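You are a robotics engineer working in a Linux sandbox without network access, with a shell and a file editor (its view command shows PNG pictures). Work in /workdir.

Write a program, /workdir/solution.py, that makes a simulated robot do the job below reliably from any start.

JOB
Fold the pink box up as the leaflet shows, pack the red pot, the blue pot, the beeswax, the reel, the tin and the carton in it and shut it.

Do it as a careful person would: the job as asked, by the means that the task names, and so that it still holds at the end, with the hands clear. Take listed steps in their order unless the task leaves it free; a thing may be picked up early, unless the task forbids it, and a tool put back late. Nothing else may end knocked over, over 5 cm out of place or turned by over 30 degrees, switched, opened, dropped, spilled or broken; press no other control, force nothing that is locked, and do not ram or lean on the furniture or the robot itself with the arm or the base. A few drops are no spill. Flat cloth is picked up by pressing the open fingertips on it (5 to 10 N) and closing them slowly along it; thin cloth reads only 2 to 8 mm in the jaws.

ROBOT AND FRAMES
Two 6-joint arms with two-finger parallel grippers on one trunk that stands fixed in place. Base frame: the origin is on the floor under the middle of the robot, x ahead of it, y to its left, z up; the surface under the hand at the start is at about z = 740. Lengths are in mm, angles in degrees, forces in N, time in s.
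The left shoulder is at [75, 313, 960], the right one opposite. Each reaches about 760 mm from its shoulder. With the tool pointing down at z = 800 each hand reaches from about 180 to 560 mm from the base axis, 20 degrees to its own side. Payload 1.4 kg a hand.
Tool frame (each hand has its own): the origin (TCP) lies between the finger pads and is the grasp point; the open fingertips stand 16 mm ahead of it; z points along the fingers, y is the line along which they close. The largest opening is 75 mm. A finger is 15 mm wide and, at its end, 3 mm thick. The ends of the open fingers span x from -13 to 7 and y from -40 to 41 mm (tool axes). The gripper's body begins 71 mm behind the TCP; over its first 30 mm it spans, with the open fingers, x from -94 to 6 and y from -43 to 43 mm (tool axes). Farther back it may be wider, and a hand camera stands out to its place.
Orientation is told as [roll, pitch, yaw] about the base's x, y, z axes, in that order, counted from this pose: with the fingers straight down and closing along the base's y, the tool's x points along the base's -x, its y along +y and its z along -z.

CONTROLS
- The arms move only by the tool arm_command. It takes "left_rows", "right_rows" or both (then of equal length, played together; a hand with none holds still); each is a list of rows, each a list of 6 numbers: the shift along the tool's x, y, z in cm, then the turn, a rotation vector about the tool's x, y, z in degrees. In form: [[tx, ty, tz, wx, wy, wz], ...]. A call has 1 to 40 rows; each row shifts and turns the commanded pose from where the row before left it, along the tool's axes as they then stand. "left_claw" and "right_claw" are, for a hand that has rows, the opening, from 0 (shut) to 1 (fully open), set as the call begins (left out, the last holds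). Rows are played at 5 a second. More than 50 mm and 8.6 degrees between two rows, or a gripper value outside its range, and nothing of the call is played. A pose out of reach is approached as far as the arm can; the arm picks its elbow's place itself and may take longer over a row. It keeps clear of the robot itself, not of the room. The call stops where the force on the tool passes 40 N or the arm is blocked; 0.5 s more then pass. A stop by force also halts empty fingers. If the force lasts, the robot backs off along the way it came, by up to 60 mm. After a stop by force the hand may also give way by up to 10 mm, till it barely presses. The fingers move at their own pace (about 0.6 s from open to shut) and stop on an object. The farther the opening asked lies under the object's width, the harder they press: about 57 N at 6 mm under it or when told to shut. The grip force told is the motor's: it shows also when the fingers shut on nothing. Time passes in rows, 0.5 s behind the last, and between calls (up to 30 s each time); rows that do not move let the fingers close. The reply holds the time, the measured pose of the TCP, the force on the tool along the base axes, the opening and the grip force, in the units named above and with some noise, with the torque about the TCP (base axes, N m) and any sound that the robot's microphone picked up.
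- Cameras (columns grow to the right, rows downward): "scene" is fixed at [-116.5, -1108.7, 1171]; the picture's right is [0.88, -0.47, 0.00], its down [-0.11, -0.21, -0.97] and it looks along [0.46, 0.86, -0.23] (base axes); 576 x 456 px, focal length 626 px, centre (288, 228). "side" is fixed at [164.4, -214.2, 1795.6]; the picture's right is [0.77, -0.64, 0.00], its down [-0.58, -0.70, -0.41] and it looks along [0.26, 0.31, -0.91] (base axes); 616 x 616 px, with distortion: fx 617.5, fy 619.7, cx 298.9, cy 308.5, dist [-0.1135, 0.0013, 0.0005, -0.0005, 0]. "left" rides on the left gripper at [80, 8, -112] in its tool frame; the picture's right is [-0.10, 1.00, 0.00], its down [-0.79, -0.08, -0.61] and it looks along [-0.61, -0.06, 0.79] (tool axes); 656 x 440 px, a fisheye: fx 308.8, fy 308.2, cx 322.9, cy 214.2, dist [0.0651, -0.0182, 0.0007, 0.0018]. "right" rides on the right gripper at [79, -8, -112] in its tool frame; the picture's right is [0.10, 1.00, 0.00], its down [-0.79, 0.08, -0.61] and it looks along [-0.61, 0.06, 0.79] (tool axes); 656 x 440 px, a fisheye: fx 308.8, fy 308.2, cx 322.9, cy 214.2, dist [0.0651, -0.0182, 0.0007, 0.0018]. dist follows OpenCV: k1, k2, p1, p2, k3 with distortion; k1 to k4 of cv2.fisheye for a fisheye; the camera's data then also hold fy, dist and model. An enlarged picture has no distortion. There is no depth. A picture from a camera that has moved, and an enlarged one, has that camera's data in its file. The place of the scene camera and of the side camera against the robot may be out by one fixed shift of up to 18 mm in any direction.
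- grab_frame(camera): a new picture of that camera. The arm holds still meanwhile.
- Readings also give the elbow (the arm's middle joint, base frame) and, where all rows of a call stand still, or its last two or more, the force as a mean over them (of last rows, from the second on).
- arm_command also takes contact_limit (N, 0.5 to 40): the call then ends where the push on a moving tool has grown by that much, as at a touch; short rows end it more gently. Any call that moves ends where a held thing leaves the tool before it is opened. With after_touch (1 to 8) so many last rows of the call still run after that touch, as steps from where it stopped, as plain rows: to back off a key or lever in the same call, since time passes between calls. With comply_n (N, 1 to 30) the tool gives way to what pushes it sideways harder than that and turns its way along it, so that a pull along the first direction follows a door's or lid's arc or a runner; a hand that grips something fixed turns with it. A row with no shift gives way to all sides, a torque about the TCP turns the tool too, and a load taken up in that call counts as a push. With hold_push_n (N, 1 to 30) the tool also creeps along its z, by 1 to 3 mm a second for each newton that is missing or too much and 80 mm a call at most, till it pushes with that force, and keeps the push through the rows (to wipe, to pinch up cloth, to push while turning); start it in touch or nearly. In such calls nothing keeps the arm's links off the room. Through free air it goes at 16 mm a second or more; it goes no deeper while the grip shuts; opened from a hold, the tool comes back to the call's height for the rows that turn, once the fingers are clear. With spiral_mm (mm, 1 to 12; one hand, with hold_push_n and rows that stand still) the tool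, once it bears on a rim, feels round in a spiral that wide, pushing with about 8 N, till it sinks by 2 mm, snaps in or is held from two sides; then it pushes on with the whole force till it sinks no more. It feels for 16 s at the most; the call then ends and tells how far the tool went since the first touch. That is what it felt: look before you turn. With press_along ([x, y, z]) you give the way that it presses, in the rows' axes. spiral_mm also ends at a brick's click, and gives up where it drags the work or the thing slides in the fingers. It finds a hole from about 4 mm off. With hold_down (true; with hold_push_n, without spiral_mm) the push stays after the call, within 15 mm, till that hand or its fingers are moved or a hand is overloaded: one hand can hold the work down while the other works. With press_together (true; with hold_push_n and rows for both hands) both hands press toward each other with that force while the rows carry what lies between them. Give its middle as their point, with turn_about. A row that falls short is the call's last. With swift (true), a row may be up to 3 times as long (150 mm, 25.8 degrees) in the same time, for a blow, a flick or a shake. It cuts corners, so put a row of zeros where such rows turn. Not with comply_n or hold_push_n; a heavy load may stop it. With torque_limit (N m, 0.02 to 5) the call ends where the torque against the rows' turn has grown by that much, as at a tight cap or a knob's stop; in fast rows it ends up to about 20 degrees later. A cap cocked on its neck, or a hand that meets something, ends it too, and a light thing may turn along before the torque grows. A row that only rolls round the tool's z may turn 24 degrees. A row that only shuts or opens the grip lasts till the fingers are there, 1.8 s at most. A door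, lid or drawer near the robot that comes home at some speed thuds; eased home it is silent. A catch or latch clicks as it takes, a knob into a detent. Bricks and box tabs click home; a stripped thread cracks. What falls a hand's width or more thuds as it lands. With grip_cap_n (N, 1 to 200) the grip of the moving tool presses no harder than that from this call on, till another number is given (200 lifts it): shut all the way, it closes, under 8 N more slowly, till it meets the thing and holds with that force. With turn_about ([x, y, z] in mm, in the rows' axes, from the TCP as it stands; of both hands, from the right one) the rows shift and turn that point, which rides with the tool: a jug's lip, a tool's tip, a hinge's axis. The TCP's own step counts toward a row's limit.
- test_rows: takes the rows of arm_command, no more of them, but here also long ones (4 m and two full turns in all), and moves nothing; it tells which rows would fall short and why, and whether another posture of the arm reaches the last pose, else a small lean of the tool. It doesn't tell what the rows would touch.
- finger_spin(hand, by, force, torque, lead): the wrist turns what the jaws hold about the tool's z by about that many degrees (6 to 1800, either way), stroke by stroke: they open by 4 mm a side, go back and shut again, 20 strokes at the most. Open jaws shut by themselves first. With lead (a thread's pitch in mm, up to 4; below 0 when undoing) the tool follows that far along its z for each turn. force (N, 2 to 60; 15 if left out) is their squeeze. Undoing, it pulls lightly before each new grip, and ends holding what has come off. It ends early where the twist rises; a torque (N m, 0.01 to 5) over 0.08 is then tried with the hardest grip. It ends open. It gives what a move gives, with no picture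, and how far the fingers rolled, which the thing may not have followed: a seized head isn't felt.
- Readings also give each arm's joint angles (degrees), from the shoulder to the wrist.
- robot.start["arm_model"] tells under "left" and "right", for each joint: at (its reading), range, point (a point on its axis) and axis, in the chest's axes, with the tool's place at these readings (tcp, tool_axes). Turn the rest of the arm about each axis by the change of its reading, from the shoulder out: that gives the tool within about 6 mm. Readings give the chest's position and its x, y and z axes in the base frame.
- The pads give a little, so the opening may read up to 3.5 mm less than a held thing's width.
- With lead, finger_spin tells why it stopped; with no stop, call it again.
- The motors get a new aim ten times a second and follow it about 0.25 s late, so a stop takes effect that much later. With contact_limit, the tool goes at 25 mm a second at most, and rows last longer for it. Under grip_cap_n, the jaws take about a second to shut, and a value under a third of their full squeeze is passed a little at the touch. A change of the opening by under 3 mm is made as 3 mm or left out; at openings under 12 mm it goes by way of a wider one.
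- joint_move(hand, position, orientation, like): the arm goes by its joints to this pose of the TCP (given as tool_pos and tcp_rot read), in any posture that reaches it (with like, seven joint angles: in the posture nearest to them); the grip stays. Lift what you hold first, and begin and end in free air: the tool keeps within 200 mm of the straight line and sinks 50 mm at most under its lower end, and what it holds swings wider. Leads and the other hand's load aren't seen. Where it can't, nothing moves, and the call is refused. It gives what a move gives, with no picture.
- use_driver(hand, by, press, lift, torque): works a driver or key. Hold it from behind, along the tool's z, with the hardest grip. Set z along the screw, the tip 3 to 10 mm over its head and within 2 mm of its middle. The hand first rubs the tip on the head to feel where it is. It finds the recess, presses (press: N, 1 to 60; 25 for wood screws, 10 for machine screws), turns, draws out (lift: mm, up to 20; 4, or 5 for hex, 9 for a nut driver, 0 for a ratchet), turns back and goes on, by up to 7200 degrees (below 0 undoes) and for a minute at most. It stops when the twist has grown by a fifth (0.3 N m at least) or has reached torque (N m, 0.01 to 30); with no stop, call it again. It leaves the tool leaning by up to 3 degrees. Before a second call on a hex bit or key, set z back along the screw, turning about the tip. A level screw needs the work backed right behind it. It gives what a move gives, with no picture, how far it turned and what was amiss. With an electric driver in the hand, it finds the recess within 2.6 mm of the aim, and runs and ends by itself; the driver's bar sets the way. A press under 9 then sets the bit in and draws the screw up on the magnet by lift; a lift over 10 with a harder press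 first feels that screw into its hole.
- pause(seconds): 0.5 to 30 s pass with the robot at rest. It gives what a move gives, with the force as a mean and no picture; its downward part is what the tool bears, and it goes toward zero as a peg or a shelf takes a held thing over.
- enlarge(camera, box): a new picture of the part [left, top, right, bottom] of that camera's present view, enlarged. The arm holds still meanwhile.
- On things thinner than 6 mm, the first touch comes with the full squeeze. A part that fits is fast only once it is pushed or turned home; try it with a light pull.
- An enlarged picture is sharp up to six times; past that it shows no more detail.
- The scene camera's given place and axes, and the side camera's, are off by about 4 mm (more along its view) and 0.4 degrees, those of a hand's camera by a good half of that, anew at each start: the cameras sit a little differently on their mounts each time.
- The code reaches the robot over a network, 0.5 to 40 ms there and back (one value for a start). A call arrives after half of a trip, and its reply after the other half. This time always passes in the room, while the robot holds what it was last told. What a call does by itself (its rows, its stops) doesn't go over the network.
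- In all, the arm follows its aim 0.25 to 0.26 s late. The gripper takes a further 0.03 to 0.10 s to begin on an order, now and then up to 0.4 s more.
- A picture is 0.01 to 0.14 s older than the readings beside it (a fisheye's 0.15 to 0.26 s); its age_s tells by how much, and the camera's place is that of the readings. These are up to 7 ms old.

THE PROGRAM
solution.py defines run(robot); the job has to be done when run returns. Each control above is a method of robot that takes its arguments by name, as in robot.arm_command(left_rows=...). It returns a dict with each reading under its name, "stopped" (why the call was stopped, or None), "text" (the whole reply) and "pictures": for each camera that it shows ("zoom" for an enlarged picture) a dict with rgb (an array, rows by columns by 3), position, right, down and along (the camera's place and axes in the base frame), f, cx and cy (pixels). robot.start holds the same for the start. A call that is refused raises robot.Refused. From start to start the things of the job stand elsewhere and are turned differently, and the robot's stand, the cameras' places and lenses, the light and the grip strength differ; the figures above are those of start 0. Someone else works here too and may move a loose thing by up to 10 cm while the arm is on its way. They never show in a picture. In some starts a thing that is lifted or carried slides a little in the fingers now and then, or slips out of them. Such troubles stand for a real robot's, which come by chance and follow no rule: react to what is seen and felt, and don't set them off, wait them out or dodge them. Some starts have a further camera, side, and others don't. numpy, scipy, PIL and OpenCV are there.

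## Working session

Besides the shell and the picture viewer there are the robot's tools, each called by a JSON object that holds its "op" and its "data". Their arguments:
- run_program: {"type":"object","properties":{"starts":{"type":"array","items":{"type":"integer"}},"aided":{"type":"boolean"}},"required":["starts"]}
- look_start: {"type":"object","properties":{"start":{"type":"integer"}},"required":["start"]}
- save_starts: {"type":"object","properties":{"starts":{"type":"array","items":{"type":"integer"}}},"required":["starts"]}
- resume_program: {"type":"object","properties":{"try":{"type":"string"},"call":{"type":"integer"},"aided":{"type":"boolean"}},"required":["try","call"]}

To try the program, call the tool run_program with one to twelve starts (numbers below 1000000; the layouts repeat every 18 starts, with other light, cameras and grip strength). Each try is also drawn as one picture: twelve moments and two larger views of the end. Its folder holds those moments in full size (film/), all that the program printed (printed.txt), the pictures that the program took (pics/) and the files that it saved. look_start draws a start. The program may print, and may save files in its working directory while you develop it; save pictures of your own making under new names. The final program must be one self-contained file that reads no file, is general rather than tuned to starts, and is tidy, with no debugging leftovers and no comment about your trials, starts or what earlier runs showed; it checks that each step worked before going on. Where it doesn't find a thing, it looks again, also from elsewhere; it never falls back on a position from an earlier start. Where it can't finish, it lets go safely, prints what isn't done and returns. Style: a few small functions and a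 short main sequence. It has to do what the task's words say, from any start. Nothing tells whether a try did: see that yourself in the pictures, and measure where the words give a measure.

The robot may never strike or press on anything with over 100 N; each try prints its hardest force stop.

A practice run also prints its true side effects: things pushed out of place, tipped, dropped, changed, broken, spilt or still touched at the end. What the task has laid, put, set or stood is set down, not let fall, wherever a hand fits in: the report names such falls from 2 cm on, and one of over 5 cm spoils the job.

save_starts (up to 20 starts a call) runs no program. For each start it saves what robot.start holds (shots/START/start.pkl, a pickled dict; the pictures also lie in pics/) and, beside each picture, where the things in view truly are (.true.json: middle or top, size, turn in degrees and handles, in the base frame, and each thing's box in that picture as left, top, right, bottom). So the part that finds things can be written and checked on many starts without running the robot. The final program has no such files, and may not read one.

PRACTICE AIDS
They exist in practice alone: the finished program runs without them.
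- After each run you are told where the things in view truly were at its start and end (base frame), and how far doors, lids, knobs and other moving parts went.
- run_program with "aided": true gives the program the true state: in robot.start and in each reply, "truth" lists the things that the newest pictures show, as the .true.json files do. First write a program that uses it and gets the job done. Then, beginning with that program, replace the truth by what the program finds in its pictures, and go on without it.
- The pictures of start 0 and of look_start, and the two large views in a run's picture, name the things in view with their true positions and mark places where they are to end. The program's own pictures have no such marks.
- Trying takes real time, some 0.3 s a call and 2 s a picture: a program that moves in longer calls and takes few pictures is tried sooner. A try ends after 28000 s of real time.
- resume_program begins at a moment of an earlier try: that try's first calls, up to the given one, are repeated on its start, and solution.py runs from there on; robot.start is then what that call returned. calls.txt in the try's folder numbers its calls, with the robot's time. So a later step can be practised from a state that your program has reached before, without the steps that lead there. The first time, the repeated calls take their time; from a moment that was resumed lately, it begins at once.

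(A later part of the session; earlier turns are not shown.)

```bash
cd /workdir; cat mk.sh; wc -l dev/*.py; cat dev/a_base.py dev/b_arm.py
```

```text
#!/bin/bash
# mk.sh [upto] [run checkpoint]
cd /workdir/dev; cat a_base.py b_arm.py c_box.py c2_find.py c5_fit.py d_dev.py c3_cal.py c4_goods.py d2_look.py f_sk.py g_lid.py h_pack.py z_main.py > ../solution.py
if [ -n "$2" ]; then F="('$2', '$3')"; else F=None; fi
printf "\n\nUPTO, FROM = '${1:-done}', $F\n" >> ../solution.py
[ -n "$4" ] && cat "$4" >> ../solution.py
python3 -m py_compile ../solution.py
   116 dev/a_base.py
   213 dev/b_arm.py
    79 dev/base.py
    31 dev/bot0.py
    31 dev/c2_find.py
    54 dev/c3_cal.py
   101 dev/c4_goods.py
    78 dev/c5_fit.py
   160 dev/c_box.py
    37 dev/cal1.py
    34 dev/cam.py
    13 dev/d2_look.py
   101 dev/d_dev.py
    48 dev/dry.py
    23 dev/e1.py
    24 dev/e2.py
    39 dev/e3.py
    60 dev/e4.py
    31 dev/e5.py
    81 dev/e6.py
     3 dev/e7.py
    33 dev/e8.py
   367 dev/f_sk.py
   298 dev/f_sk_old.py
   330 dev/f_sk_v2.py
    70 dev/fit0.py
   162 dev/g_lid.py
   241 dev/h_pack.py
    35 dev/off.py
    58 dev/z_main.py
  2951 total
import re
from itertools import product

import numpy as np
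import cv2
from scipy.optimize import least_squares
from scipy.spatial.transform import Rotation as Rot

HANDS = ('left', 'right')
DOWN = np.diag([-1.0, 1.0, -1.0])
TABLE = 740.0
TIP = 16.0
U, V, UP = np.eye(3)


class Failed(Exception):
    pass


def rotv(v):
    return cv2.Rodrigues(np.radians(np.asarray(v, float)))[0]


def vec(R):
    return np.degrees(Rot.from_matrix(R).as_rotvec())


def unit(v):
    return np.asarray(v, float) / np.linalg.norm(v)


def pose(p, R=np.eye(3)):
    T = np.eye(4)
    T[:3, :3], T[:3, 3] = R, p
    return T


def inv(T):
    return pose(-T[:3, :3].T @ T[:3, 3], T[:3, :3].T)


def apply(T, X):
    return np.asarray(X, float) @ T[:3, :3].T + T[:3, 3]


def about(point, v):
    R = rotv(v)
    return pose(point - R @ point, R)


def flat_pose(x, y, yaw):
    return pose([x, y, TABLE], rotv([0, 0, yaw]))


def rpy(r, p, y):
    return Rot.from_euler('xyz', [r, p, y], degrees=True).as_matrix() @ DOWN


def blend(A, B, t):
    return pose(A[:3, 3] + t * (B[:3, 3] - A[:3, 3]), A[:3, :3] @ rotv(t * vec(A[:3, :3].T @ B[:3, :3])))


def gap(A, B):
    return np.linalg.norm(A[:3, 3] - B[:3, 3]), np.linalg.norm(vec(A[:3, :3].T @ B[:3, :3]))


def read_pose(r, h):
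    return pose(r[h + '_tool_pos'], rpy(*r[h + '_tcp_rot']))


def cam_pose(pic):
    return pose(pic['position'], Rot.from_matrix(np.array([pic['right'], pic['down'], pic['along']]).T).as_matrix())


def project(pic, c):
    """Pixels of points given in the camera's frame."""
    x, y, z = c[..., 0], c[..., 1], c[..., 2]
    k = pic.get('dist')
    if pic.get('model') == 'fisheye':
        r = np.hypot(x, y) + 1e-9
        t = np.arctan2(r, z)
        s = t * (1 + t**2 * (k[0] + t**2 * (k[1] + t**2 * (k[2] + t**2 * k[3])))) / r
    else:
        s = 1 / np.maximum(z, 1.0)
        if k is not None:
            r2 = np.minimum((x * x + y * y) * s * s, 1.5)
            s = s * (1 + r2 * (k[0] + r2 * k[1]))
    return np.stack([pic['f'] * x * s + pic['cx'], pic.get('fy', pic['f']) * y * s + pic['cy']], -1)


def tool_at(tip, line, up, camera):
    """The tool's pose from the place between its fingertips, its closing line, the way up its fingers and its camera's side."""
    z = -unit(up)
    y = unit(line - z * np.dot(line, z))
    y = y * np.sign(np.cross(y, z) @ camera)
    return pose(np.asarray(tip) - TIP * z, np.array([np.cross(y, z), y, z]).T)


def sin(a):
    return np.sin(np.radians(a))


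def cos(a):
    return np.cos(np.radians(a))


def turned(a, b, angle):
    return a * cos(angle) + b * sin(angle)


def heading(angle):
    return turned(U, V, angle)


def bearing(d):
    return np.degrees(np.arctan2(d[1], d[0]))


REAL = [0, 1, 3, 4, 5, 6]
LAG = np.array([0.15, 0.85, 0.55, 0.4, 0.42, 0.4])
STIFF = np.array([70, 70, 70, 11, 11, 10.0])
NO_PUSH = np.zeros(6)


class Arm:
    """One arm: its chain of joints, its calibration and the command it follows."""

    def __init__(self, start, name):
        m, chest = start['arm_model'][name], np.array(start['chest position'])
        self.name = name
        self.q0 = np.array(m['at'])[REAL]
        self.lo, self.hi = np.array(m['range'])[REAL].T
        self.points = np.array(m['point'])[REAL] + chest
        self.axes = np.array([unit(a) for a in np.array(m['axis'])[REAL]])
        self.T0 = pose(np.array(m['tcp']) + chest, Rot.from_matrix(np.array(m['tool_axes']).T).as_matrix())
        self.offset, self.seat = np.zeros(6), np.eye(4)
        self.side = 1 if name == 'left' else -1
        self.mount = self.told_mount = inv(read_pose(start, name)) @ cam_pose(start['pictures'][name])
        self.read(start)
        self.resync()

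    def chain(self, q):
        T, pts, axs = np.eye(4), np.empty((6, 3)), np.empty((6, 3))
        for i, d in enumerate(q - self.q0):
            pts[i], axs[i] = apply(T, self.points[i]), T[:3, :3] @ self.axes[i]
            T = T @ about(self.points[i], self.axes[i] * d)
        return T @ self.T0, pts, axs

    def solve(self, T, q, margin=0.0):
        q = np.array(q, float)
        for _ in range(30):
            F, pts, axs = self.chain(q)
            e = np.r_[T[:3, 3] - F[:3, 3], 200 * cv2.Rodrigues(T[:3, :3] @ F[:3, :3].T)[0].ravel()]
            if np.linalg.norm(e) < 0.05:
                break
            J = np.vstack([np.cross(axs, F[:3, 3] - pts).T, 200 * axs.T])
            d = np.degrees(J.T @ np.linalg.solve(J @ J.T + 20 * np.eye(6), e))
            q = np.clip(q + d / max(1, np.abs(d).max() / 25), self.lo + margin, self.hi - margin)
        return q, np.linalg.norm(e)

    def sag(self, q):
        T, pts, axs = self.chain(q)
        lever = np.cross(apply(T, [-35, 0, -100]) - pts, [0, 0, -1])
        return (lever * axs).sum(1) * np.array([0, 0, 0, 0.006, 0.007, 0])

    def true(self, q):
        return self.seat @ self.chain(q + self.offset + self.sag(q))[0]

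    def eye(self, q=None):
        return self.true(self.q if q is None else q) @ self.mount

    def joints(self, T, seed, margin=3.0):
        q, err = self.solve(inv(self.seat) @ T, seed + self.offset, margin)
        return q - self.offset - self.sag(q), err

    def posture(self, T, margin=3.0):
        """Joint angles for a pose, however far off it is, or None."""
        out = T[:2, 3] - self.points[0][:2]
        for roll in (0, 75, -75):
            q, err = self.joints(T, np.array([np.degrees(np.arctan2(out[1], out[0])), 45, 85, 50, 90, roll]), margin)
            if err < 1:
                return q

    def read(self, r):
        self.q = self.solve(read_pose(r, self.name), np.array(r[self.name + '_joint angles'])[REAL], -5)[0]
        self.force = np.array(r.get(self.name + '_mean force', r[self.name + '_wrist_force']))
        self.opening = r[self.name + '_opening']

    def resync(self):
        self.aim, self.lead, self.push, self.adrift = self.q.copy(), np.zeros(6), NO_PUSH, True

    def give(self, q):
        """Degrees that the joints give per newton at the fingertips."""
        T, pts, axs = self.chain(q)
        return np.degrees(np.hstack([np.cross(axs, apply(T, [0, 0, TIP]) - pts), axs]) / 1000 / STIFF[:, None])

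    def command(self, aim, lead, push):
        return self.chain(aim + lead + self.give(aim) @ push)[0]

    def bearable(self, q, push):
        """The push, lessened so that the command stays near enough to the tool not to count as blocked."""
        far = gap(self.command(q, 0, push), self.chain(q)[0])[0] if push.any() else 0
        return push * min(1, 86 / (far + 1e-6))

    @property
    def load(self):
        """The force that the fingertips exert, from how far the joints are held back."""
        G, w = self.give(self.q), 1 / (LAG + 0.2)
        return np.linalg.lstsq(G[:, :3] * w[:, None], (self.aim + G @ self.push - self.q) * w, rcond=None)[0]

    @property
    def now(self):
        return self.true(self.q)

    @property
    def goal(self):
        return self.true(self.aim)

    def rows(self, path):
        """Rows that lead through the joint path, ahead of it by the joints' friction."""
        rows, states, aim, lead = [], [], self.aim, self.lead
        last = self.command(aim, lead, self.push)
        for q, push in path:
            lead = np.clip(lead + 3 * (q - aim), -LAG, LAG)
            aim, T = q, self.command(q, lead, push)
            D, last = inv(last) @ T, T
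            rows.append([float(x) for x in np.r_[D[:3, 3] / 10, vec(D[:3, :3])]])
            states.append((aim, lead, push))
        return rows, states


class Bot:
    def __init__(self, robot):
        self.robot, self.reply, self.held, self.box, self.clicks = robot, robot.start, None, None, 0
        self.arms, self.hands = {h: Arm(robot.start, h) for h in HANDS}, HANDS

    def take(self, reply):
        self.reply = reply
        self.clicks += reply.get('heard', '').count('click')
        for a in self.arms.values():
            a.read(reply)

    def plan(self, ways, step, turn):
        paths = {h: [(self.arms[h].aim, self.arms[h].push)] for h in ways}
        for i in range(max(map(len, ways.values()))):
            legs, n = {}, 1
            for h, way in ways.items():
                w, (q, push) = way[min(i, len(way) - 1)], paths[h][-1]
                B, end = w if isinstance(w, tuple) else (w, NO_PUSH)
                legs[h] = self.arms[h].true(q), B, push, np.r_[end, NO_PUSH][:6]
                d, a = gap(*legs[h][:2])
                n = max(n, int(np.ceil(max(d / step, a / turn, np.linalg.norm(end[:3] - push[:3]) / 1.5) - 0.05)))
            for h, (A, B, push, end) in legs.items():
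                for t in np.arange(1, n + 1) / n:
                    q, err = self.arms[h].joints(blend(A, B, t), paths[h][-1][0])
                    paths[h].append((q, self.arms[h].bearable(q, push + t * (end - push))))
                if err > 3:
                    raise Failed(f'the {h} hand does not reach {B[:3, 3].round()} ({err:.0f}, {q.round()})')
        return {h: p[1:] for h, p in paths.items()}

    def split(self, paths):
        """The joint paths, with more steps where one would be too long for a row."""
        while True:
            rows = np.array([self.arms[h].rows(p)[0] for h, p in paths.items()])
            parts = np.ceil((np.linalg.norm(rows.reshape(len(rows), -1, 2, 3), axis=3) / [4.9, 8.4]).max((0, 2)) + 1e-6).astype(int)
            if parts.max() == 1:
                return paths
            paths = {h: [(a[0] + (b[0] - a[0]) * t, a[1] + (b[1] - a[1]) * t)
                         for a, b, n in zip([(self.arms[h].aim, self.arms[h].push)] + p, p, parts) for t in np.arange(1, n + 1) / n]
                     for h, p in paths.items()}

    def play(self, paths, hold=0, **options):
        """Play joint paths; False if force or reach stopped them. A stop slackens both arms, so a hand that holds the box presses anew."""
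        paths = {h: p + p[-1:] * hold for h, p in paths.items()}
        while all(paths.values()):
            paths = self.split(paths)
            made = {h: self.arms[h].rows(p[:40]) for h, p in paths.items()}
            r = self.robot.arm_command(**{h + '_rows': rows for h, (rows, _) in made.items()}, **options)
            self.take(r)
            stop, short = r['stopped'] or '', [k for k in r if 'out of reach' in k]
            for h, arm in self.arms.items():
                if stop or any(k.startswith(h) for k in short):
                    arm.resync()
                elif h in made:
                    arm.aim, arm.lead, arm.push = made[h][1][-1]
            if stop or short: print('   stop:', stop[:70], [(k, r[k]) for k in short])
            if stop and self.held and self.held[0] not in paths:
                self.go(**{self.held[0]: (self.arms[self.held[0]].now, self.held[1])})
            slip = re.search(r'row (\d+).*left the tool', stop)
            if (stop or short) and not slip:
                return False
            paths = {h: p[int(slip[1]) if slip else 40:] for h, p in paths.items()}
        return True

    def go(self, step=36, turn=6, **kw):
        ways = {h: kw.pop(h) for h in HANDS if h in kw}
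        ways = {h: w if isinstance(w, list) else [w] for h, w in ways.items()}
        return self.play(self.plan(ways, step, turn), **kw)

    def swing(self, **kw):
        """Through free air, by the joints."""
        ends = {}
        for h in HANDS:
            if h in kw:
                T = kw.pop(h)
                ends[h] = self.arms[h].posture(T)
                if ends[h] is None:
                    raise Failed(f'the {h} hand does not reach {T[:3, 3].round()}')
        n = 1
        while True:
            paths = {h: list(np.linspace(self.arms[h].aim, q, n + 1)) for h, q in ends.items()}
            poses = [[self.arms[h].chain(q)[0] for q in p] for h, p in paths.items()]
            worst = max(max(d / 36, a / 6) for p in poses for d, a in map(gap, p, p[1:]))
            if worst <= 1:
                return self.play({h: [(q, NO_PUSH) for q in p[1:]] for h, p in paths.items()}, **kw)
            n = max(n + 1, int(n * worst))

    def anchor(self, h):
        """In free air, make the robot's own command the one that is known here."""
        arm = self.arms[h]
        if arm.adrift:
            T = arm.chain(arm.aim)[0]
            turn = Rot.from_matrix(T[:3, :3] @ DOWN).as_euler('xyz', degrees=True)
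            self.take(self.robot.joint_move(hand=h, position=T[:3, 3].tolist(), orientation=turn.tolist()))
            arm.lead, arm.push, arm.adrift = np.zeros(6), NO_PUSH, False

    def picture(self, h):
        self.last = self.robot.grab_frame(camera=h)
        return self.last['pictures'][h]
```

```bash
cd /workdir; cat dev/c_box.py dev/c5_fit.py
```

```text
CARD = 3.0


def mirrored(half):
    return half + [(-u, v) for u, v in half[::-1]]


def blank():
    """The blank's panels: parent, a point on the crease, its axis, the outline and the outline's creased sides."""
    panels = {
        'base': (None, (0, 0), (1, 0), mirrored([(76.5, 81.5), (76.5, -81.5)]), {0, 1, 2, 3}),
        'front': ('base', (0, -81.5), (-1, 0), mirrored([(78, -81.5), (78, -129.5)]), {1, 3}),
        'top': ('front', (0, -129.5), (-1, 0), mirrored([(73.4, -129.5), (73.4, -135.5)]), {1, 3}),
        'inner': ('top', (0, -135.5), (-1, 0), mirrored([(73.2, -135.5), (71, -182.7), (57.5, -182.7), (57.5, -185.7), (26, -185.7), (26, -182.7)]), {11}),
        'back': ('base', (0, 81.5), (1, 0), mirrored([(76.5, 129.5), (76.5, 81.5)]), {1, 3}),
        'lid': ('back', (0, 129.5), (1, 0), mirrored([(72.2, 283), (72.2, 129.5)]), {0, 1, 2, 3}),
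        'flap': ('lid', (0, 283), (1, 0), mirrored([(55.7, 322.6), (67.5, 283)]), {1}),
    }
    for s, n in ((1, '+'), (-1, '-')):
        for name, parent, point, axis, outline, creased in (
                ('side', 'base', (76.5, 0), (0, -s), [(76.5, 78.7), (124.3, 78.7), (124.3, -78.5), (76.5, -78.5)], {0, 2, 3}),
                ('fear', 'side' + n, (0, -78.5), (-1, 0), [(79.7, -78.5), (122.7, -78.5), (122.7, -118.7), (112.8, -138), (79.7, -138)], {0}),
                ('bear', 'side' + n, (0, 78.7), (1, 0), [(79.7, 78.7), (122.7, 78.7), (122.7, 113.6), (112.6, 134), (79.7, 134)], {0}),
                ('wing', 'lid', (72.2, 0), (0, -s), [(72.2, 276), (112.2, 261), (112.2, 180.4), (106.4, 168), (98, 155), (89.6, 144), (83, 139), (72.2, 136.7)], {7})):
            panels[name + n] = (parent, (s * point[0], point[1]), axis, [(s * u, v) for u, v in outline], creased)
    return panels


PANELS = blank()
NAMES = list(PANELS)
SLOTS = [[(s * 23.8, -72.9), (s * 60.3, -72.9), (s * 60.3, -77.5), (s * 23.8, -77.5)] for s in (1, -1)]


def panel_poses(angles):
    """Where each panel is; 'roll' is shared by the two creases round the front wall's top."""
    out, angles = {'base': np.eye(4)}, dict(angles, top=angles.get('roll', 0) / 2, inner=angles.get('roll', 0) / 2)
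    for n, (parent, point, axis, _, _) in PANELS.items():
        if parent:
            out[n] = out[parent] @ about(np.array([*point, CARD / 2]), np.array([*axis, 0]) * angles.get(n, 0.0))
    return out


def cut_edges(spacing=4.0):
    """Points on the cut edges of the flat blank, with outward normals and their panel's number."""
    out = []
    shapes = [(i, p[3], p[4], 1) for i, p in enumerate(PANELS.values())] + [(0, s, (), -1) for s in SLOTS]
    for i, outline, creased, sign in shapes:
        P = np.array(outline, float)
        sign *= np.sign(cv2.contourArea(P.astype(np.float32), True))
        for j, (a, b) in enumerate(zip(P, np.roll(P, -1, 0))):
            length = np.linalg.norm(b - a)
            if j not in creased and length > 4:
                t, k = (b - a) / length, max(1, int((length - 2) / spacing))
                out += [[*(a + t * (1 + (m + 0.5) / k * (length - 2))), sign * t[1], -sign * t[0], i] for m in range(k)]
    out = np.array(out)
    zero = np.zeros((len(out), 1))
    return np.hstack([out[:, :2], zero]), np.hstack([out[:, 2:4], zero]), out[:, 4].astype(int)


EDGE_P, EDGE_N, EDGE_PANEL = cut_edges()


def inside(outline, P):
    A = np.array(outline, float)
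    B = np.roll(A, -1, 0)
    x, y = P[:, :1], P[:, 1:2]
    cross = ((A[:, 1] > y) != (B[:, 1] > y)) & (x < A[:, 0] + (y - A[:, 1]) * (B[:, 0] - A[:, 0]) / (B[:, 1] - A[:, 1] + 1e-9))
    return cross.sum(1) % 2 == 1


class View:
    """A picture made ready for finding the border of pink card."""

    def __init__(self, pic):
        self.pic = pic
        f = pic['rgb'].astype(np.float32)
        self.pink = np.dstack([f[..., 0] + f[..., 2] - 2 * f[..., 1], f.mean(2)])
        self.smooth = cv2.GaussianBlur(f, (0, 0), 1.5)
        dark = ((self.smooth.max(2) < 75) & (np.ptp(self.smooth, axis=2) < 22)).astype(np.uint8)
        self.dark = cv2.dilate(cv2.morphologyEx(dark, cv2.MORPH_OPEN, np.ones((9, 9), np.uint8)), np.ones((9, 9), np.uint8))

    def hide(self, points):
        """Disregard what a thing with these corners, in the camera's frame, covers."""
        cv2.fillConvexPoly(self.dark, cv2.convexHull(np.int32(np.clip(project(self.pic, points), -3000, 3000))), 1)

    def border(self, q, n, reach):
        s = np.arange(-reach - 3, reach + 3.01, 0.5)
        g = (q[:, None] + n[:, None] * s[None, :, None] - 0.5).astype(np.float32)
        m, light = cv2.remap(self.pink, g[..., 0], g[..., 1], cv2.INTER_LINEAR).transpose(2, 0, 1)
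        d = np.zeros_like(m)
        d[:, 2:-2] = m[:, :-4] + m[:, 1:-3] - m[:, 3:-1] - m[:, 4:]
        score = d * (np.roll(m / (light + 8), 5, 1) > 0.2) * np.exp(-0.5 * (s / reach) ** 2)
        i, k = np.arange(len(q)), score[:, 6:-6].argmax(1) + 6
        w = np.maximum(np.stack([d[i, k + j] for j in range(-3, 4)], 1) - 0.3 * d[i, k][:, None], 0)
        found = q + n * (s[k] + 0.5 * (w @ np.arange(-3, 4)) / (w.sum(1) + 1e-6))[:, None]
        ok = (score[i, k] > 0.45 * np.maximum(m[i, k - 5], 15)) & self.free(found)
        return found, ok

    def free(self, q):
        H, W = self.dark.shape
        ok = (q[:, 0] > 4) & (q[:, 0] < W - 4) & (q[:, 1] > 4) & (q[:, 1] < H - 4)
        ok[ok] = self.dark[q[ok, 1].astype(int), q[ok, 0].astype(int)] == 0
        return ok

    def match(self, C, angles, reach):
        """Edge points of the model (C: the camera in the box's frame) paired with pixels."""
        poses = panel_poses(angles)
        T = np.array([poses[n] for n in NAMES])
        eye = np.array([apply(inv(t), C[:3, 3]) for t in T])
        P = EDGE_P + np.outer(eye[EDGE_PANEL, 2] > CARD / 2, [0, 0, CARD])
        X, N = place(T, P, EDGE_PANEL), np.einsum('nij,nj->ni', T[EDGE_PANEL, :3, :3], EDGE_N)
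        sight = eye[EDGE_PANEL] - P
        seen = np.abs(sight[:, 2]) > 0.1 * np.linalg.norm(sight, axis=1)
        for i, n in enumerate(NAMES):
            L = apply(inv(T[i]), X)
            t = (CARD / 2 - L[:, 2]) / (eye[i, 2] - L[:, 2])
            seen &= ~((t > 0) & (t < 1) & (EDGE_PANEL != i) & inside(PANELS[n][3], L + t[:, None] * (eye[i] - L)))
        K = inv(C)
        q = project(self.pic, apply(K, X))
        seen &= self.free(q) & (apply(K, X)[:, 2] > 10)
        k = np.flatnonzero(seen)
        if not len(k):
            return P[k], k, q[k], q[k], k
        t = project(self.pic, apply(K, X[k] + np.cross(N[k], T[EDGE_PANEL[k], :3, 2]))) - q[k]
        n = t[:, ::-1] * [-1, 1] / np.linalg.norm(t, axis=1)[:, None]
        n *= np.sign(((project(self.pic, apply(K, X[k] + N[k])) - q[k]) * n).sum(1))[:, None]
        found, ok = self.border(q[k], n, reach)
        return P[k][ok], EDGE_PANEL[k][ok], found[ok], n[ok], EDGE_PANEL[k]

    def misfit(self, C, T, matched):
        P, panel, found, n, _ = matched
        return ((project(self.pic, apply(inv(C), place(T, P, panel))) - found) * n).sum(1)


def place(T, P, panel):
    return np.einsum('nij,nj->ni', T[panel, :3, :3], P) + T[panel, :3, 3]


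def stack(angles):
    poses = panel_poses(angles)
    return np.array([poses[n] for n in NAMES])


def nudge(x):
    return pose(x[:3], rotv(x[3:6]))


def fit_flat(view, C):
    """From a rough pose of the camera against the flat blank: the fine one, its weight and how many edge points bear it out."""
    T = stack({})
    for reach in (40, 30, 20, 12, 8, 5, 3, 3):
        m = view.match(C, {}, reach)
        s = least_squares(lambda x: np.r_[view.misfit(C @ nudge(x), T, m), x / [6, 6, 6, 4, 4, 4] * reach / 8],
                          np.zeros(6), loss='cauchy', f_scale=max(0.5, reach / 6), max_nfev=12)
        C = C @ nudge(s.x)
    good = int((np.abs(s.fun[:-6]) < 1).sum())
    spread = 9 * np.linalg.inv(s.jac.T @ s.jac) + np.diag([0.5, 0.5, 0.5, 0.15, 0.15, 0.15]) ** 2
    return C, np.linalg.inv(np.linalg.cholesky(spread)), good * (good > 0.6 * len(m[4]))


SPANS = {'side': (-2, 110), 'fear': (-70, 130), 'bear': (-70, 130), 'wing': (-2, 125), 'flap': (-2, 110),
         'front': (-2, 100), 'roll': (-2, 185), 'back': (-2, 95), 'lid': (-10, 100)}


def rings(spacing=14):
    """The panels' outlines in short steps: each step's ends, its outward normal, whether it is a crease, and its panel's number."""
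    out = []
    for i, (_, _, _, corners, creased) in enumerate(PANELS.values()):
        P = np.c_[corners, np.zeros(len(corners))]
        sign = np.sign(cv2.contourArea(np.float32(corners), True))
        for j, (a, b) in enumerate(zip(P, np.roll(P, -1, 0))):
            steps = np.linspace(a, b, 2 + int(np.linalg.norm(b - a) / spacing))
            out += [(p, q, sign * np.cross(unit(b - a), UP), j in creased, i) for p, q in zip(steps, steps[1:])]
    return map(np.array, zip(*out))


RING_A, RING_B, RING_N, RING_CREASE, RING_PANEL = rings()
MIDDLES = np.array([RING_A[RING_PANEL == i].mean(0) for i in range(len(NAMES))])


def render(pic, C, angles):
    """Where the camera at C, in the box's frame, would see pink; the card's cut edges aren't pink."""
    T, image = stack(angles), np.zeros(pic['rgb'].shape[:2], np.uint8)
    middles = place(T, MIDDLES, np.arange(len(T)))
    eyes = np.einsum('nji,nj->ni', T[:, :3, :3], C[:3, 3] - T[:, :3, 3])
    corners = np.stack([place(inv(C) @ T, P, RING_PANEL) for P in (RING_A, RING_A + CARD * UP, RING_B + CARD * UP, RING_B)], 1)
    quads = np.int32(8 * np.clip(project(pic, corners) - 0.5, -3000, 3000))
    facing = ((eyes[RING_PANEL] - RING_A) * RING_N).sum(1) > 0
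    for i in np.lexsort((-np.linalg.norm(middles - C[:3, 3], axis=1), middles[:, 2] > 6)):
        mine = RING_PANEL == i
        cv2.fillPoly(image, [quads[mine, int(eyes[i, 2] > CARD / 2)]], 1, shift=3)
        for value in (1, 0):
            cv2.fillPoly(image, list(quads[mine & facing & (RING_CREASE == value)]), value, shift=3)
    return image


def rough_fit(view, C, angles, groups):
    """The camera's pose against the box and the grouped angles that account best for the pink in the picture, and the share left wrong."""
    evidence = cv2.GaussianBlur((pink(view.pic['rgb'].astype(np.float32)) * 2 - np.float32(1)).astype(np.float32) * (1 - view.dark), (0, 0), 1.2)
    score = lambda state: float(np.vdot(evidence, render(view.pic, *state)))
    slide = lambda state, x: (pose([x[0], x[1], 0], rotv([0, 0, x[2]])) @ state[0], state[1])
    state = C, dict(angles)
    for steps in ((8, 4), (16, 4, 2, 1), (2, 1)):
        for group in groups:
            state = scan(score, state, group, steps[-1] == 4)
        for step in steps:
            for _ in range(12):
                best = max([state] + [slide(state, s * x) for x in np.diag([step, step, step / 2]) for s in (1, -1)], key=score)
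                if best is state:
                    break
                state = best
    drawn = evidence[render(view.pic, *state) > 0]
    return (*state, (np.sum(drawn < -0.5) + 500) / (np.sum(drawn > 0.5) + 500))


def scan(score, state, group, wide):
    """The best angles for one or two creases that hang together."""
    spans = [SPANS[n.strip('+-')] for n in group]
    bent = lambda values: (state[0], {**state[1], **dict(zip(group, values))})
    if wide and len(group) > 1:
        state = max([state, *map(bent, product(*(np.arange(*span, step) for span, step in zip(spans, (5, 12)))))], key=score)
    for name, span in zip(group, spans):
        state = max([state] + [(state[0], {**state[1], name: a}) for a in np.arange(*span, 3.0)], key=score)
    return state


def fine_fit(view, C, angles, names):
    """Refine the camera's pose and the named angles on the card's edges."""
    def state(x):
        return pose(x[:3], rotv([0, 0, x[5]])) @ C @ nudge([0, 0, 0, *x[3:5], x[6]]), {**angles, **{n: angles[n] + a for n, a in zip(names, x[7:])}}
    x, doubt = np.zeros(7 + len(names)), np.array([3, 3, 0.4, 0.08, 0.08, 2, 0.08] + [4] * len(names))
    for reach in (8, 5, 3, 3):
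        m = view.match(*state(x), reach)
        misfit = lambda x: np.r_[view.misfit(state(x)[0], stack(state(x)[1]), m), x / doubt * 0.5]
        x = least_squares(misfit, x, loss='cauchy', f_scale=max(0.7, reach / 5), max_nfev=8).x
    return state(x)
```

```bash
cd /workdir; cat dev/f_sk.py
```

```text
def named(kind, s):
    return kind + '+-'[int(s < 0)]


def other(h):
    return HANDS[h == 'left']


def own(bot, h):
    """The box's axis that points to this hand's side."""
    return V if h == bot.back else -V


def near(bot):
    return -U * np.sign(bot.box[0, 0])


def finger(bot, tip, line, up, camera, half=0.0, force=(0, 0, 0)):
    """A waypoint in the box's frame: the fingertip `half` along the closing line lies at tip and exerts force."""
    R = bot.box[:3, :3]
    F = R @ np.asarray(force, float)
    return bot.box @ tool_at(tip - line * half, line, up, camera), np.r_[F, np.cross(R @ line * half, F)]


def claw(h, opening):
    return {} if opening is None else {h + '_claw': float(np.clip(opening / 75, 0, 1))}


def move(bot, h, way, opening=None, **options):
    return bot.go(**{h: way}, **claw(h, opening), **options)


def reach(bot, h, way, opening=None, **options):
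    bot.swing(**{h: way[0] if isinstance(way, tuple) else way}, **claw(h, opening), grip_cap_n=200, **options)
    bot.anchor(h)


def reaches(bot, h, T, margin=6):
    return bot.arms[h].posture(T, margin) is not None


def track(bot, h, way, most=5):
    """Follow waypoints against a resistance that is only roughly known, making up for the arm's lag as it shows."""
    arm, more = bot.arms[h], np.zeros(6)
    for T, push in way:
        move(bot, h, (T, push + more), step=8)
        report(bot, f'  track {rnd(bot.box[:3, :3].T @ (push + more)[:3])}', bot.box, [h])
        more[:3] += 0.7 * (arm.load - (push + more)[:3])
        more *= min(1, most / (np.linalg.norm(more) + 1e-6))


def hold(bot, h, v, lean=30, press=20, u=0):
    """Pin the box to the table with the shut fingertips."""
    def at(z, f=0):
        return finger(bot, np.array([u, v, z]), V, turned(UP, own(bot, h), lean), near(bot), 0, -f * UP)
    reach(bot, h, at(100), 0)
    move(bot, h, [at(15), at(9), at(5), at(2), at(3, press)], step=20, hold=1)
    bot.held = h, at(3, press)[1]
    report(bot, 'hold', bot.box, [h])


def let_go(bot, h):
    bot.held = None
    move(bot, h, [pose([0, 0, z]) @ bot.arms[h].now for z in (3, 100)], step=25)
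    park(bot, h)


def park(bot, h):
    T = pose([270, 400 * bot.arms[h].side, 930], DOWN)
    if gap(bot.arms[h].goal, T)[0] > 10:
        reach(bot, h, T)


def look(bot, h, v, groups, side=None, height=95):
    """Look at the box from over the place v along it, and note its pose and the angles of the creases named."""
    lean, side = (18, own(bot, h)) if side is None else (8, side)
    names = [n for group in groups for n in group.split()]
    for z in (height, height / 2 + 122):
        reach(bot, h, finger(bot, np.array([0, v, z]) + (lean < 10) * 0.4 * (z - 95) * side, np.cross(UP, side), turned(UP, side, lean), side), 75, hold=2)
        view, eye = View(bot.picture(h)), bot.arms[h].eye()
        keep(bot, 'look', h, view.pic, names=names, groups=groups, hulls=[g.hull(5) for g in bot.goods])
        for g in bot.goods:
            view.hide(apply(inv(eye), g.hull(5)))
        C, angles, wrong = rough_fit(view, inv(bot.box) @ eye, bot.angles, [group.split() for group in groups])
        if wrong < 0.08 + 0.06 * (angles['lid'] > 45):
            C, bot.angles = fine_fit(view, C, angles, names)
            B = eye @ inv(C)
            bot.box = flat_pose(*B[:2, 3], bearing(B[:, 0]))
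            told(bot, names, wrong)
            return view.pic, eye
        print('   look failed', keep.n, round(wrong, 3))
    raise Failed('the box does not look as it should')


def drag(bot, goal, press=9):
    """Slide the blank over the table under two fingertips, pulling the harder the more they lag."""
    start, ways = bot.box, {}
    for h, v in ((bot.front, -20), (bot.back, 225)):
        spot = np.array([0, v, CARD]) + near(bot) * np.clip(apply(blend(start, goal, 0.4), [0, v, 0])[0] - 345, -40, 40)
        home = max(((bot.arms[h].points[0] - apply(B, spot)) * [1, 1, 0] for B in (start, goal)), key=np.linalg.norm)
        up, side = turned(UP, unit(home), np.clip(np.linalg.norm(home) / 4 - 105, 0, 35)), heading(115 * bot.arms[h].side)
        ways[h] = [tool_at(apply(blend(start, goal, t), spot), np.cross(up, side), up, side) for t in np.linspace(0, 1, 4 + int(gap(start, goal)[0] / 30))]
    bot.swing(**{h: pose(60 * UP) @ way[0] for h, way in ways.items()}, left_claw=0, right_claw=0)
    bot.go(**{h: [pose(10 * UP) @ way[0], way[0], (way[0], -press * UP)] for h, way in ways.items()}, step=12)
    pull = {h: np.zeros(3) for h in HANDS}
    for i in [*range(1, len(ways[h]))] + [-1] * 6:
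        bot.go(**{h: (way[i], pull[h] - press * UP) for h, way in ways.items()}, step=12)
        report(bot, f'drag {rnd(pull["left"]*10)} {rnd(pull["right"]*10)}', goal)
        lag = {h: (apply(way[i], TIP * UP) - apply(bot.arms[h].now, TIP * UP)) * [1, 1, 0] for h, way in ways.items()}
        if i < 0 and max(map(np.linalg.norm, lag.values())) < 5:
            break
        pull = {h: pull[h] + 0.13 * lag[h] for h in HANDS}
        pull = {h: f * min(1, press / np.linalg.norm(f)) for h, f in pull.items()}
    bot.go(**{h: [(way[-1], -press * UP), way[-1], pose(80 * UP) @ way[-1]] for h, way in ways.items()})
    bot.box = goal


class Crease:
    """A crease of a panel that lies on the table, in the box's frame."""

    def __init__(self, name, h, point, out, width, camera, roll, tilt=0):
        self.name, self.h, self.out, self.width, self.camera, self.roll, self.tilt = name, h, out, width, camera, roll, tilt
        self.point = np.array([*point, 0.0])


def pry(bot, c, press=20):
    """One finger stands inside the crease, the other presses the panel's edge and lifts it."""
    arm, angle = bot.arms[c.h], bot.angles[c.name]
    inside = 7 + angle / 4
    span = inside + c.width * cos(angle)

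    def at(w, roll, f=press, lift=0, share=0):
        line, tilt = turned(c.out, UP, roll), c.tilt * max(0, roll - 20) / 28
        foot = c.point - inside * c.out + (CARD + lift + 4 * sin(tilt)) * UP
        return finger(bot, foot + share * w * line, line, turned(turned(UP, -c.out, roll), c.camera, tilt), c.camera, (share - 0.5) * w, -f * UP)

    wide = min(75, span + 10)
    reach(bot, c.h, at(wide, 8, 0, 70), wide)
    move(bot, c.h, [at(wide, -3.5, 0, z) for z in (45, 12, 7, 3, 0, -3)] + [at(wide, -3.5, 8, -1, 0.4)], step=15)
    report(bot, 'landed', bot.box, [c.h])
    move(bot, c.h, at(span - 2, -3.5, 8, -1, 0.4), span - 2, hold=1)
    report(bot, 'closed', bot.box, [c.h])
    move(bot, c.h, at(span - 2, -3.5, press, 0, 0.25))
    move(bot, c.h, at(span - 3, -3.5, press, 0, 0.25), 0, hold=3, grip_cap_n=14)
    report(bot, 'pry', bot.box, [c.h])
    for roll in np.arange(1, 4) * c.roll / 3:
        move(bot, c.h, at(arm.opening - 1, roll), turn=2.5)
        report(bot, f'rolled {roll:.0f}', bot.box, [c.h])
        if arm.opening < c.width / 2:
            break
    move(bot, c.h, at(arm.opening, roll / 3, 10), turn=5)
    move(bot, c.h, at(0.5 * (arm.opening + wide), roll / 3, 8), wide, grip_cap_n=200)
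    move(bot, c.h, [at(wide, roll / 6, 3), at(wide, 0, 0, 10), at(wide, 2, 0, 45), at(wide, 8, 0, 70)])


def sweep(bot, c, peak, press):
    """Bring a panel that stands off the table up and over with one finger, and press its crease."""
    angle, r = bot.angles[c.name], c.width - 9

    def at(x, z, f=(0, 0)):
        return finger(bot, c.point + x * c.out + z * UP, c.out, turned(UP, c.camera, 10), c.camera, 37.5, f[0] * c.out + f[1] * UP)

    def on(t, f):
        if t < 90:
            return at(c.width * cos(t) + 1.5 * sin(t), max(3, c.width * sin(t) - 9), (-f, 0))
        return at(r * cos(t) + 1.5 * sin(t), 1.5 + r * sin(t) - 1.5 * cos(t), (-f * sin(t), f * cos(t)))

    x = c.width * cos(angle) + 13
    reach(bot, c.h, at(x, 75), 75)
    move(bot, c.h, [at(x, max(3, c.width * sin(angle) - 12)), on(angle, 0)], step=15)
    report(bot, 'at', bot.box, [c.h])
    track(bot, c.h, [on(t, min(1.5 + t / 38, (t - angle) / 8)) for t in (35, 55, 75, 95, 112, 126, 138) if angle + 5 < t <= peak])
    if not press:
        return move(bot, c.h, [on(70, 0), on(40, 0), at(45, 80)], step=15)
    move(bot, c.h, (on(peak, 0)[0], at(0, 0, (-0.15 * press, -press))[1]), hold=1)
    report(bot, f'f={press}', bot.box, [c.h])
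    move(bot, c.h, [on(peak - 10, 3), on(125, 1), on(105, 0), at(6, c.width), at(12, 80)], step=15)


def crease(bot, c, check, goal, peak, press):
    """Pry a panel up and fold it over till it rests at goal or beyond."""
    for _ in range(8):
        if bot.angles[c.name] >= goal:
            return
        if bot.angles[c.name] < 12:
            pry(bot, c)
        else:
            sweep(bot, c, peak, press)
            peak, press = min(peak + 4, 165), min(press + 4, 24) * (press > 0)
        check()
    raise Failed(f'the {c.name} does not stay folded')


def fold_sides(bot):
    h = bot.front
    check = lambda: look(bot, h, -90, ['side+', 'side-', 'fear+', 'fear-'])
    hold(bot, bot.back, 62, u=15 * near(bot)[0])
    check()
    for s in -near(bot)[0] * np.array([1, -1]):
        c = Crease(named('side', s), h, (76.5 * s, -45), s * U, 48, -V, 42, 22 * (s == near(bot)[0]))
        crease(bot, c, check, 87, 152, 22)
    let_go(bot, bot.back)


def on_panel(bot, name, spot, up, camera, angle, lift=0):
    """The tool's pose with the fingers on both faces of a panel, given on the flat blank."""
    T = panel_poses({**bot.angles, name: angle})[name]
    R = T[:3, :3]
    return bot.box @ tool_at(apply(T, [*spot, CARD / 2]) + lift * R @ up, R[:, 2], R @ up, R @ camera)


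def turn_ear(bot, h, kind, s):
    """Take an ear by its faces and turn it in as far as the wrist goes."""
    name, d = named(kind, s), own(bot, h)
    angle, ways = bot.angles[name], []
    for camera in (d, -d):
        at = lambda t, lift=0, camera=camera: on_panel(bot, name, (s * 107, d[1] * 120), s * U, camera, t, lift)
        span = [t for t in np.linspace(angle, 145, 25) if reaches(bot, h, at(t)) and reaches(bot, h, at(t, 45))]
        if span and span[0] < angle + 32:
            ways.append((span[np.argmax(np.diff(span + [999]) > 12)], span[0], at))
    if not ways:
        raise Failed(f'the {name} is out of reach')
    peak, first, at = max(ways, key=lambda way: way[0])
    rest = 0.6 * (peak - 20)
    askew = lambda lift: pose(at(angle, lift)[:3, 3], at(first)[:3, :3])
    reach(bot, h, askew(45), 30 + (first - angle) / 4)
    move(bot, h, [askew(0), at(first)], step=15)
    move(bot, h, at(first), 0, hold=3)
    report(bot, f'pinched {name} {angle:.0f} {first:.0f} {peak:.0f}', bot.box, [h])
    move(bot, h, [at(t) for a, b in ((first, peak), (peak, rest)) for t in [*np.linspace(a, b, int(abs(b - a) / 6) + 2), b]])
    move(bot, h, at(rest), 24, hold=1)
    move(bot, h, at(rest, 45), step=15)


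def set_ear(bot, h, kind, s):
    """Lead an ear on with one finger, then squeeze it against its side wall so that it stays square."""
    d, wide = own(bot, h), 56
    def at(angle, z=31, f=0):
        along, out = turned(d, -s * U, angle), turned(s * U, d, angle)
        tip = 76.5 * s * U + 78.6 * d + 41 * along + np.interp(angle, (90, 135), (7, 3)) * out + z * UP
        return finger(bot, tip, s * U, turned(UP, d, 25), d, -wide / 2, -f * out)
    angle = bot.angles[named(kind, s)]
    reach(bot, h, at(angle - 22, 85), wide)
    move(bot, h, [at(angle - 22), at(angle)] + [at(t, f=1.2) for t in range(90, 136, 15)], step=12, hold=1)
    report(bot, 'led', bot.box, [h])
    move(bot, h, at(135), 0, hold=5)
    report(bot, 'squeezed', bot.box, [h])
    move(bot, h, at(135), wide, hold=2)
    move(bot, h, [at(t) for t in (120, 105, 90, 75)] + [at(75, 85)], step=15)


def fold_ears(bot, h, kind):
    d, ears = own(bot, h)[1], [kind + '+', kind + '-']
    park(bot, h)
    hold(bot, other(h), -d * 112)
    for _ in range(6):
        look(bot, h, d * 75, ['side+', 'side-', *ears])
        if min(bot.angles[n] for n in ears) >= 84:
            park(bot, h)
            return let_go(bot, other(h))
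        for s, name in zip((1, -1), ears):
            if bot.angles[name] < 84:
                (turn_ear if bot.angles[name] < 55 else set_ear)(bot, h, kind, s)
    raise Failed('the ears do not stay turned in')


def raise_front(bot, h, camera):
    """Slide the lower finger under the front and stand the front wall up."""
    def at(x, z, f=(0, 0), lean=50):
        return finger(bot, np.array([0, -81.5 - x, z]), turned(V, UP, lean), turned(UP, -V, lean), camera, -37.5, [0, f[0], f[1]])
    reach(bot, h, at(116, 60, lean=45), 75)
    move(bot, h, [at(114, 6), at(112, 1, (0, -5)), at(101, 1, (2, -5)), at(90, 1, (2, -4))], step=10, hold=1)
    report(bot, 'edge', bot.box, [h])
    for w in (at(84, 25, (1, 1)), at(60, 35, (1, 1)), at(32, 37, (1.5, 1.5), 45), at(10, 40, (3, 1), 45)):
        move(bot, h, w, step=8)
        report(bot, 'front', bot.box, [h])
    move(bot, h, [at(35, 45, lean=45), at(125, 60, lean=45)], step=12)
    report(bot, 'front rest', bot.box, [h])


def roll_front(bot, h, camera):
    """With one finger behind the front wall, press the inner wall down and squeeze its tabs into the slots."""
    def at(a, b, f=(0, 0)):
        A, B = (np.array([0, -81.5 + p[0], p[1]]) for p in (a, b))
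        line = unit(A - B)
        return finger(bot, (A + B) / 2, line, np.cross(U, line), camera, 0, [0, *f]), np.linalg.norm(A - B)
    def on(front, total, r=35):
        T = panel_poses({'front': front, 'roll': total})['inner']
        return apply(T, [0, -135.5 - r, 0])[1:] + [81.5, 0]
    front, total = bot.angles['front'], bot.angles['roll']
    pair = lambda a, f=(0, 0): at(a, a - [39, 39], f)
    first = on(front, total)
    reach(bot, h, pair(first + [-45, 20])[0], 55)
    move(bot, h, [pair(first - [30, 0])[0], pair(first)[0]], step=15)
    report(bot, 'touch', bot.box, [h])
    for a, f in ((on(65, total + 8), (0.5, 0)), (on(83, total + 18), (1.5, -0.5)), (on(83, 45), (1, -2)), (on(80, 70), (0, -4))):
        move(bot, h, pair(a, f)[0], step=8)
        report(bot, 'up', bot.box, [h])
    for a, t, f in ((82, 90, (-1, -5)), (82, 105, (-1.5, -5)), (84, 120, (-1.5, -5)), (86, 135, (-1.5, -5)), (88, 150, (-1.5, -5))):
        way, w = at(on(a, t, 37), (-1.5 - 20 * cos(a), 20), f)
        move(bot, h, way, w, turn=4, hold=1)
        report(bot, f'roll {t} w={w:.0f}', bot.box, [h])
    move(bot, h, at((20, 12), (-1.5, 12), (0, -2))[0], 21, hold=1)
    report(bot, 'low', bot.box, [h])
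    lock_front(bot, h, camera)


def lock_front(bot, h, camera):
    """Squeeze the two walls together, and stroke the inner one down so that its tabs enter the slots."""
    at = lambda z, f=0, v=-78.5: finger(bot, np.array([0, v, z]), V, UP, camera, 0, -f * UP)
    move(bot, h, at(19), 0, hold=4)
    report(bot, 'squeeze', bot.box, [h])
    move(bot, h, at(19, 15), 0, hold=1, grip_cap_n=20)
    report(bot, 'stroke', bot.box, [h])
    move(bot, h, at(12, 27), hold=2)
    report(bot, 'stroke', bot.box, [h])
    move(bot, h, at(12))
    move(bot, h, at(14, 0, -74), 30, hold=2, grip_cap_n=200)
    report(bot, 'open', bot.box, [h])
    move(bot, h, at(75, 0, -74), step=15)


def seat_front(bot, h):
    """Press on the top of the rolled wall till its tabs are home."""
    on = lambda z, f=0: finger(bot, np.array([0, -75, z]), U, UP, -V, 0, -f * UP)
    reach(bot, h, on(75), 60)
    move(bot, h, [on(58), on(53), on(48), on(48, 22)], hold=2, step=10)
    report(bot, 'seated', bot.box, [h])
    move(bot, h, [on(52), on(90)])


def fold_front(bot):
    h, clicks = bot.front, bot.clicks
    if not bot.held: hold(bot, bot.back, 20, 20)
    for _ in range(12):
        look(bot, h, -120, ['front roll'], near(bot))
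        if bot.angles['roll'] > 168 and bot.clicks > clicks:
            park(bot, h)
            return let_go(bot, bot.back)
        if bot.angles['roll'] > 160:
            move(bot, h, [finger(bot, np.array([0, -74, z]), V, UP, near(bot)) for z in (75, 19)], 30, step=15)
            lock_front(bot, h, near(bot))
            seat_front(bot, h)
        elif bot.angles['front'] > 30:
            checkpoint(bot, 'raised')
            roll_front(bot, h, near(bot))
            seat_front(bot, h)
        elif bot.angles['front'] + bot.angles['roll'] > 7:
            raise_front(bot, h, near(bot))
        else:
            pry(bot, Crease('roll', h, (0, -129.5), -V, 53.2, near(bot), 36), 18)
    raise Failed('the front wall is not locked')


def fold_lid_edges(bot):
    h = bot.back
    check = lambda: look(bot, h, 265, ['wing+', 'wing-'])
    hold(bot, bot.front, 142)
    check()
    for s in -near(bot)[0] * np.array([1, -1]):
        crease(bot, Crease(named('wing', s), h, (72.2 * s, 235), s * U, 40, V, 44, 12 * (s == near(bot)[0])), check, 88, 163, 12)
    checkpoint(bot, 'wings')
    crease(bot, Crease('flap', h, (0, 283), V, 39.6, near(bot), 38), lambda: look(bot, h, 300, ['flap'], near(bot)), 40, 95, 0)
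    park(bot, h)
    let_go(bot, bot.front)
```

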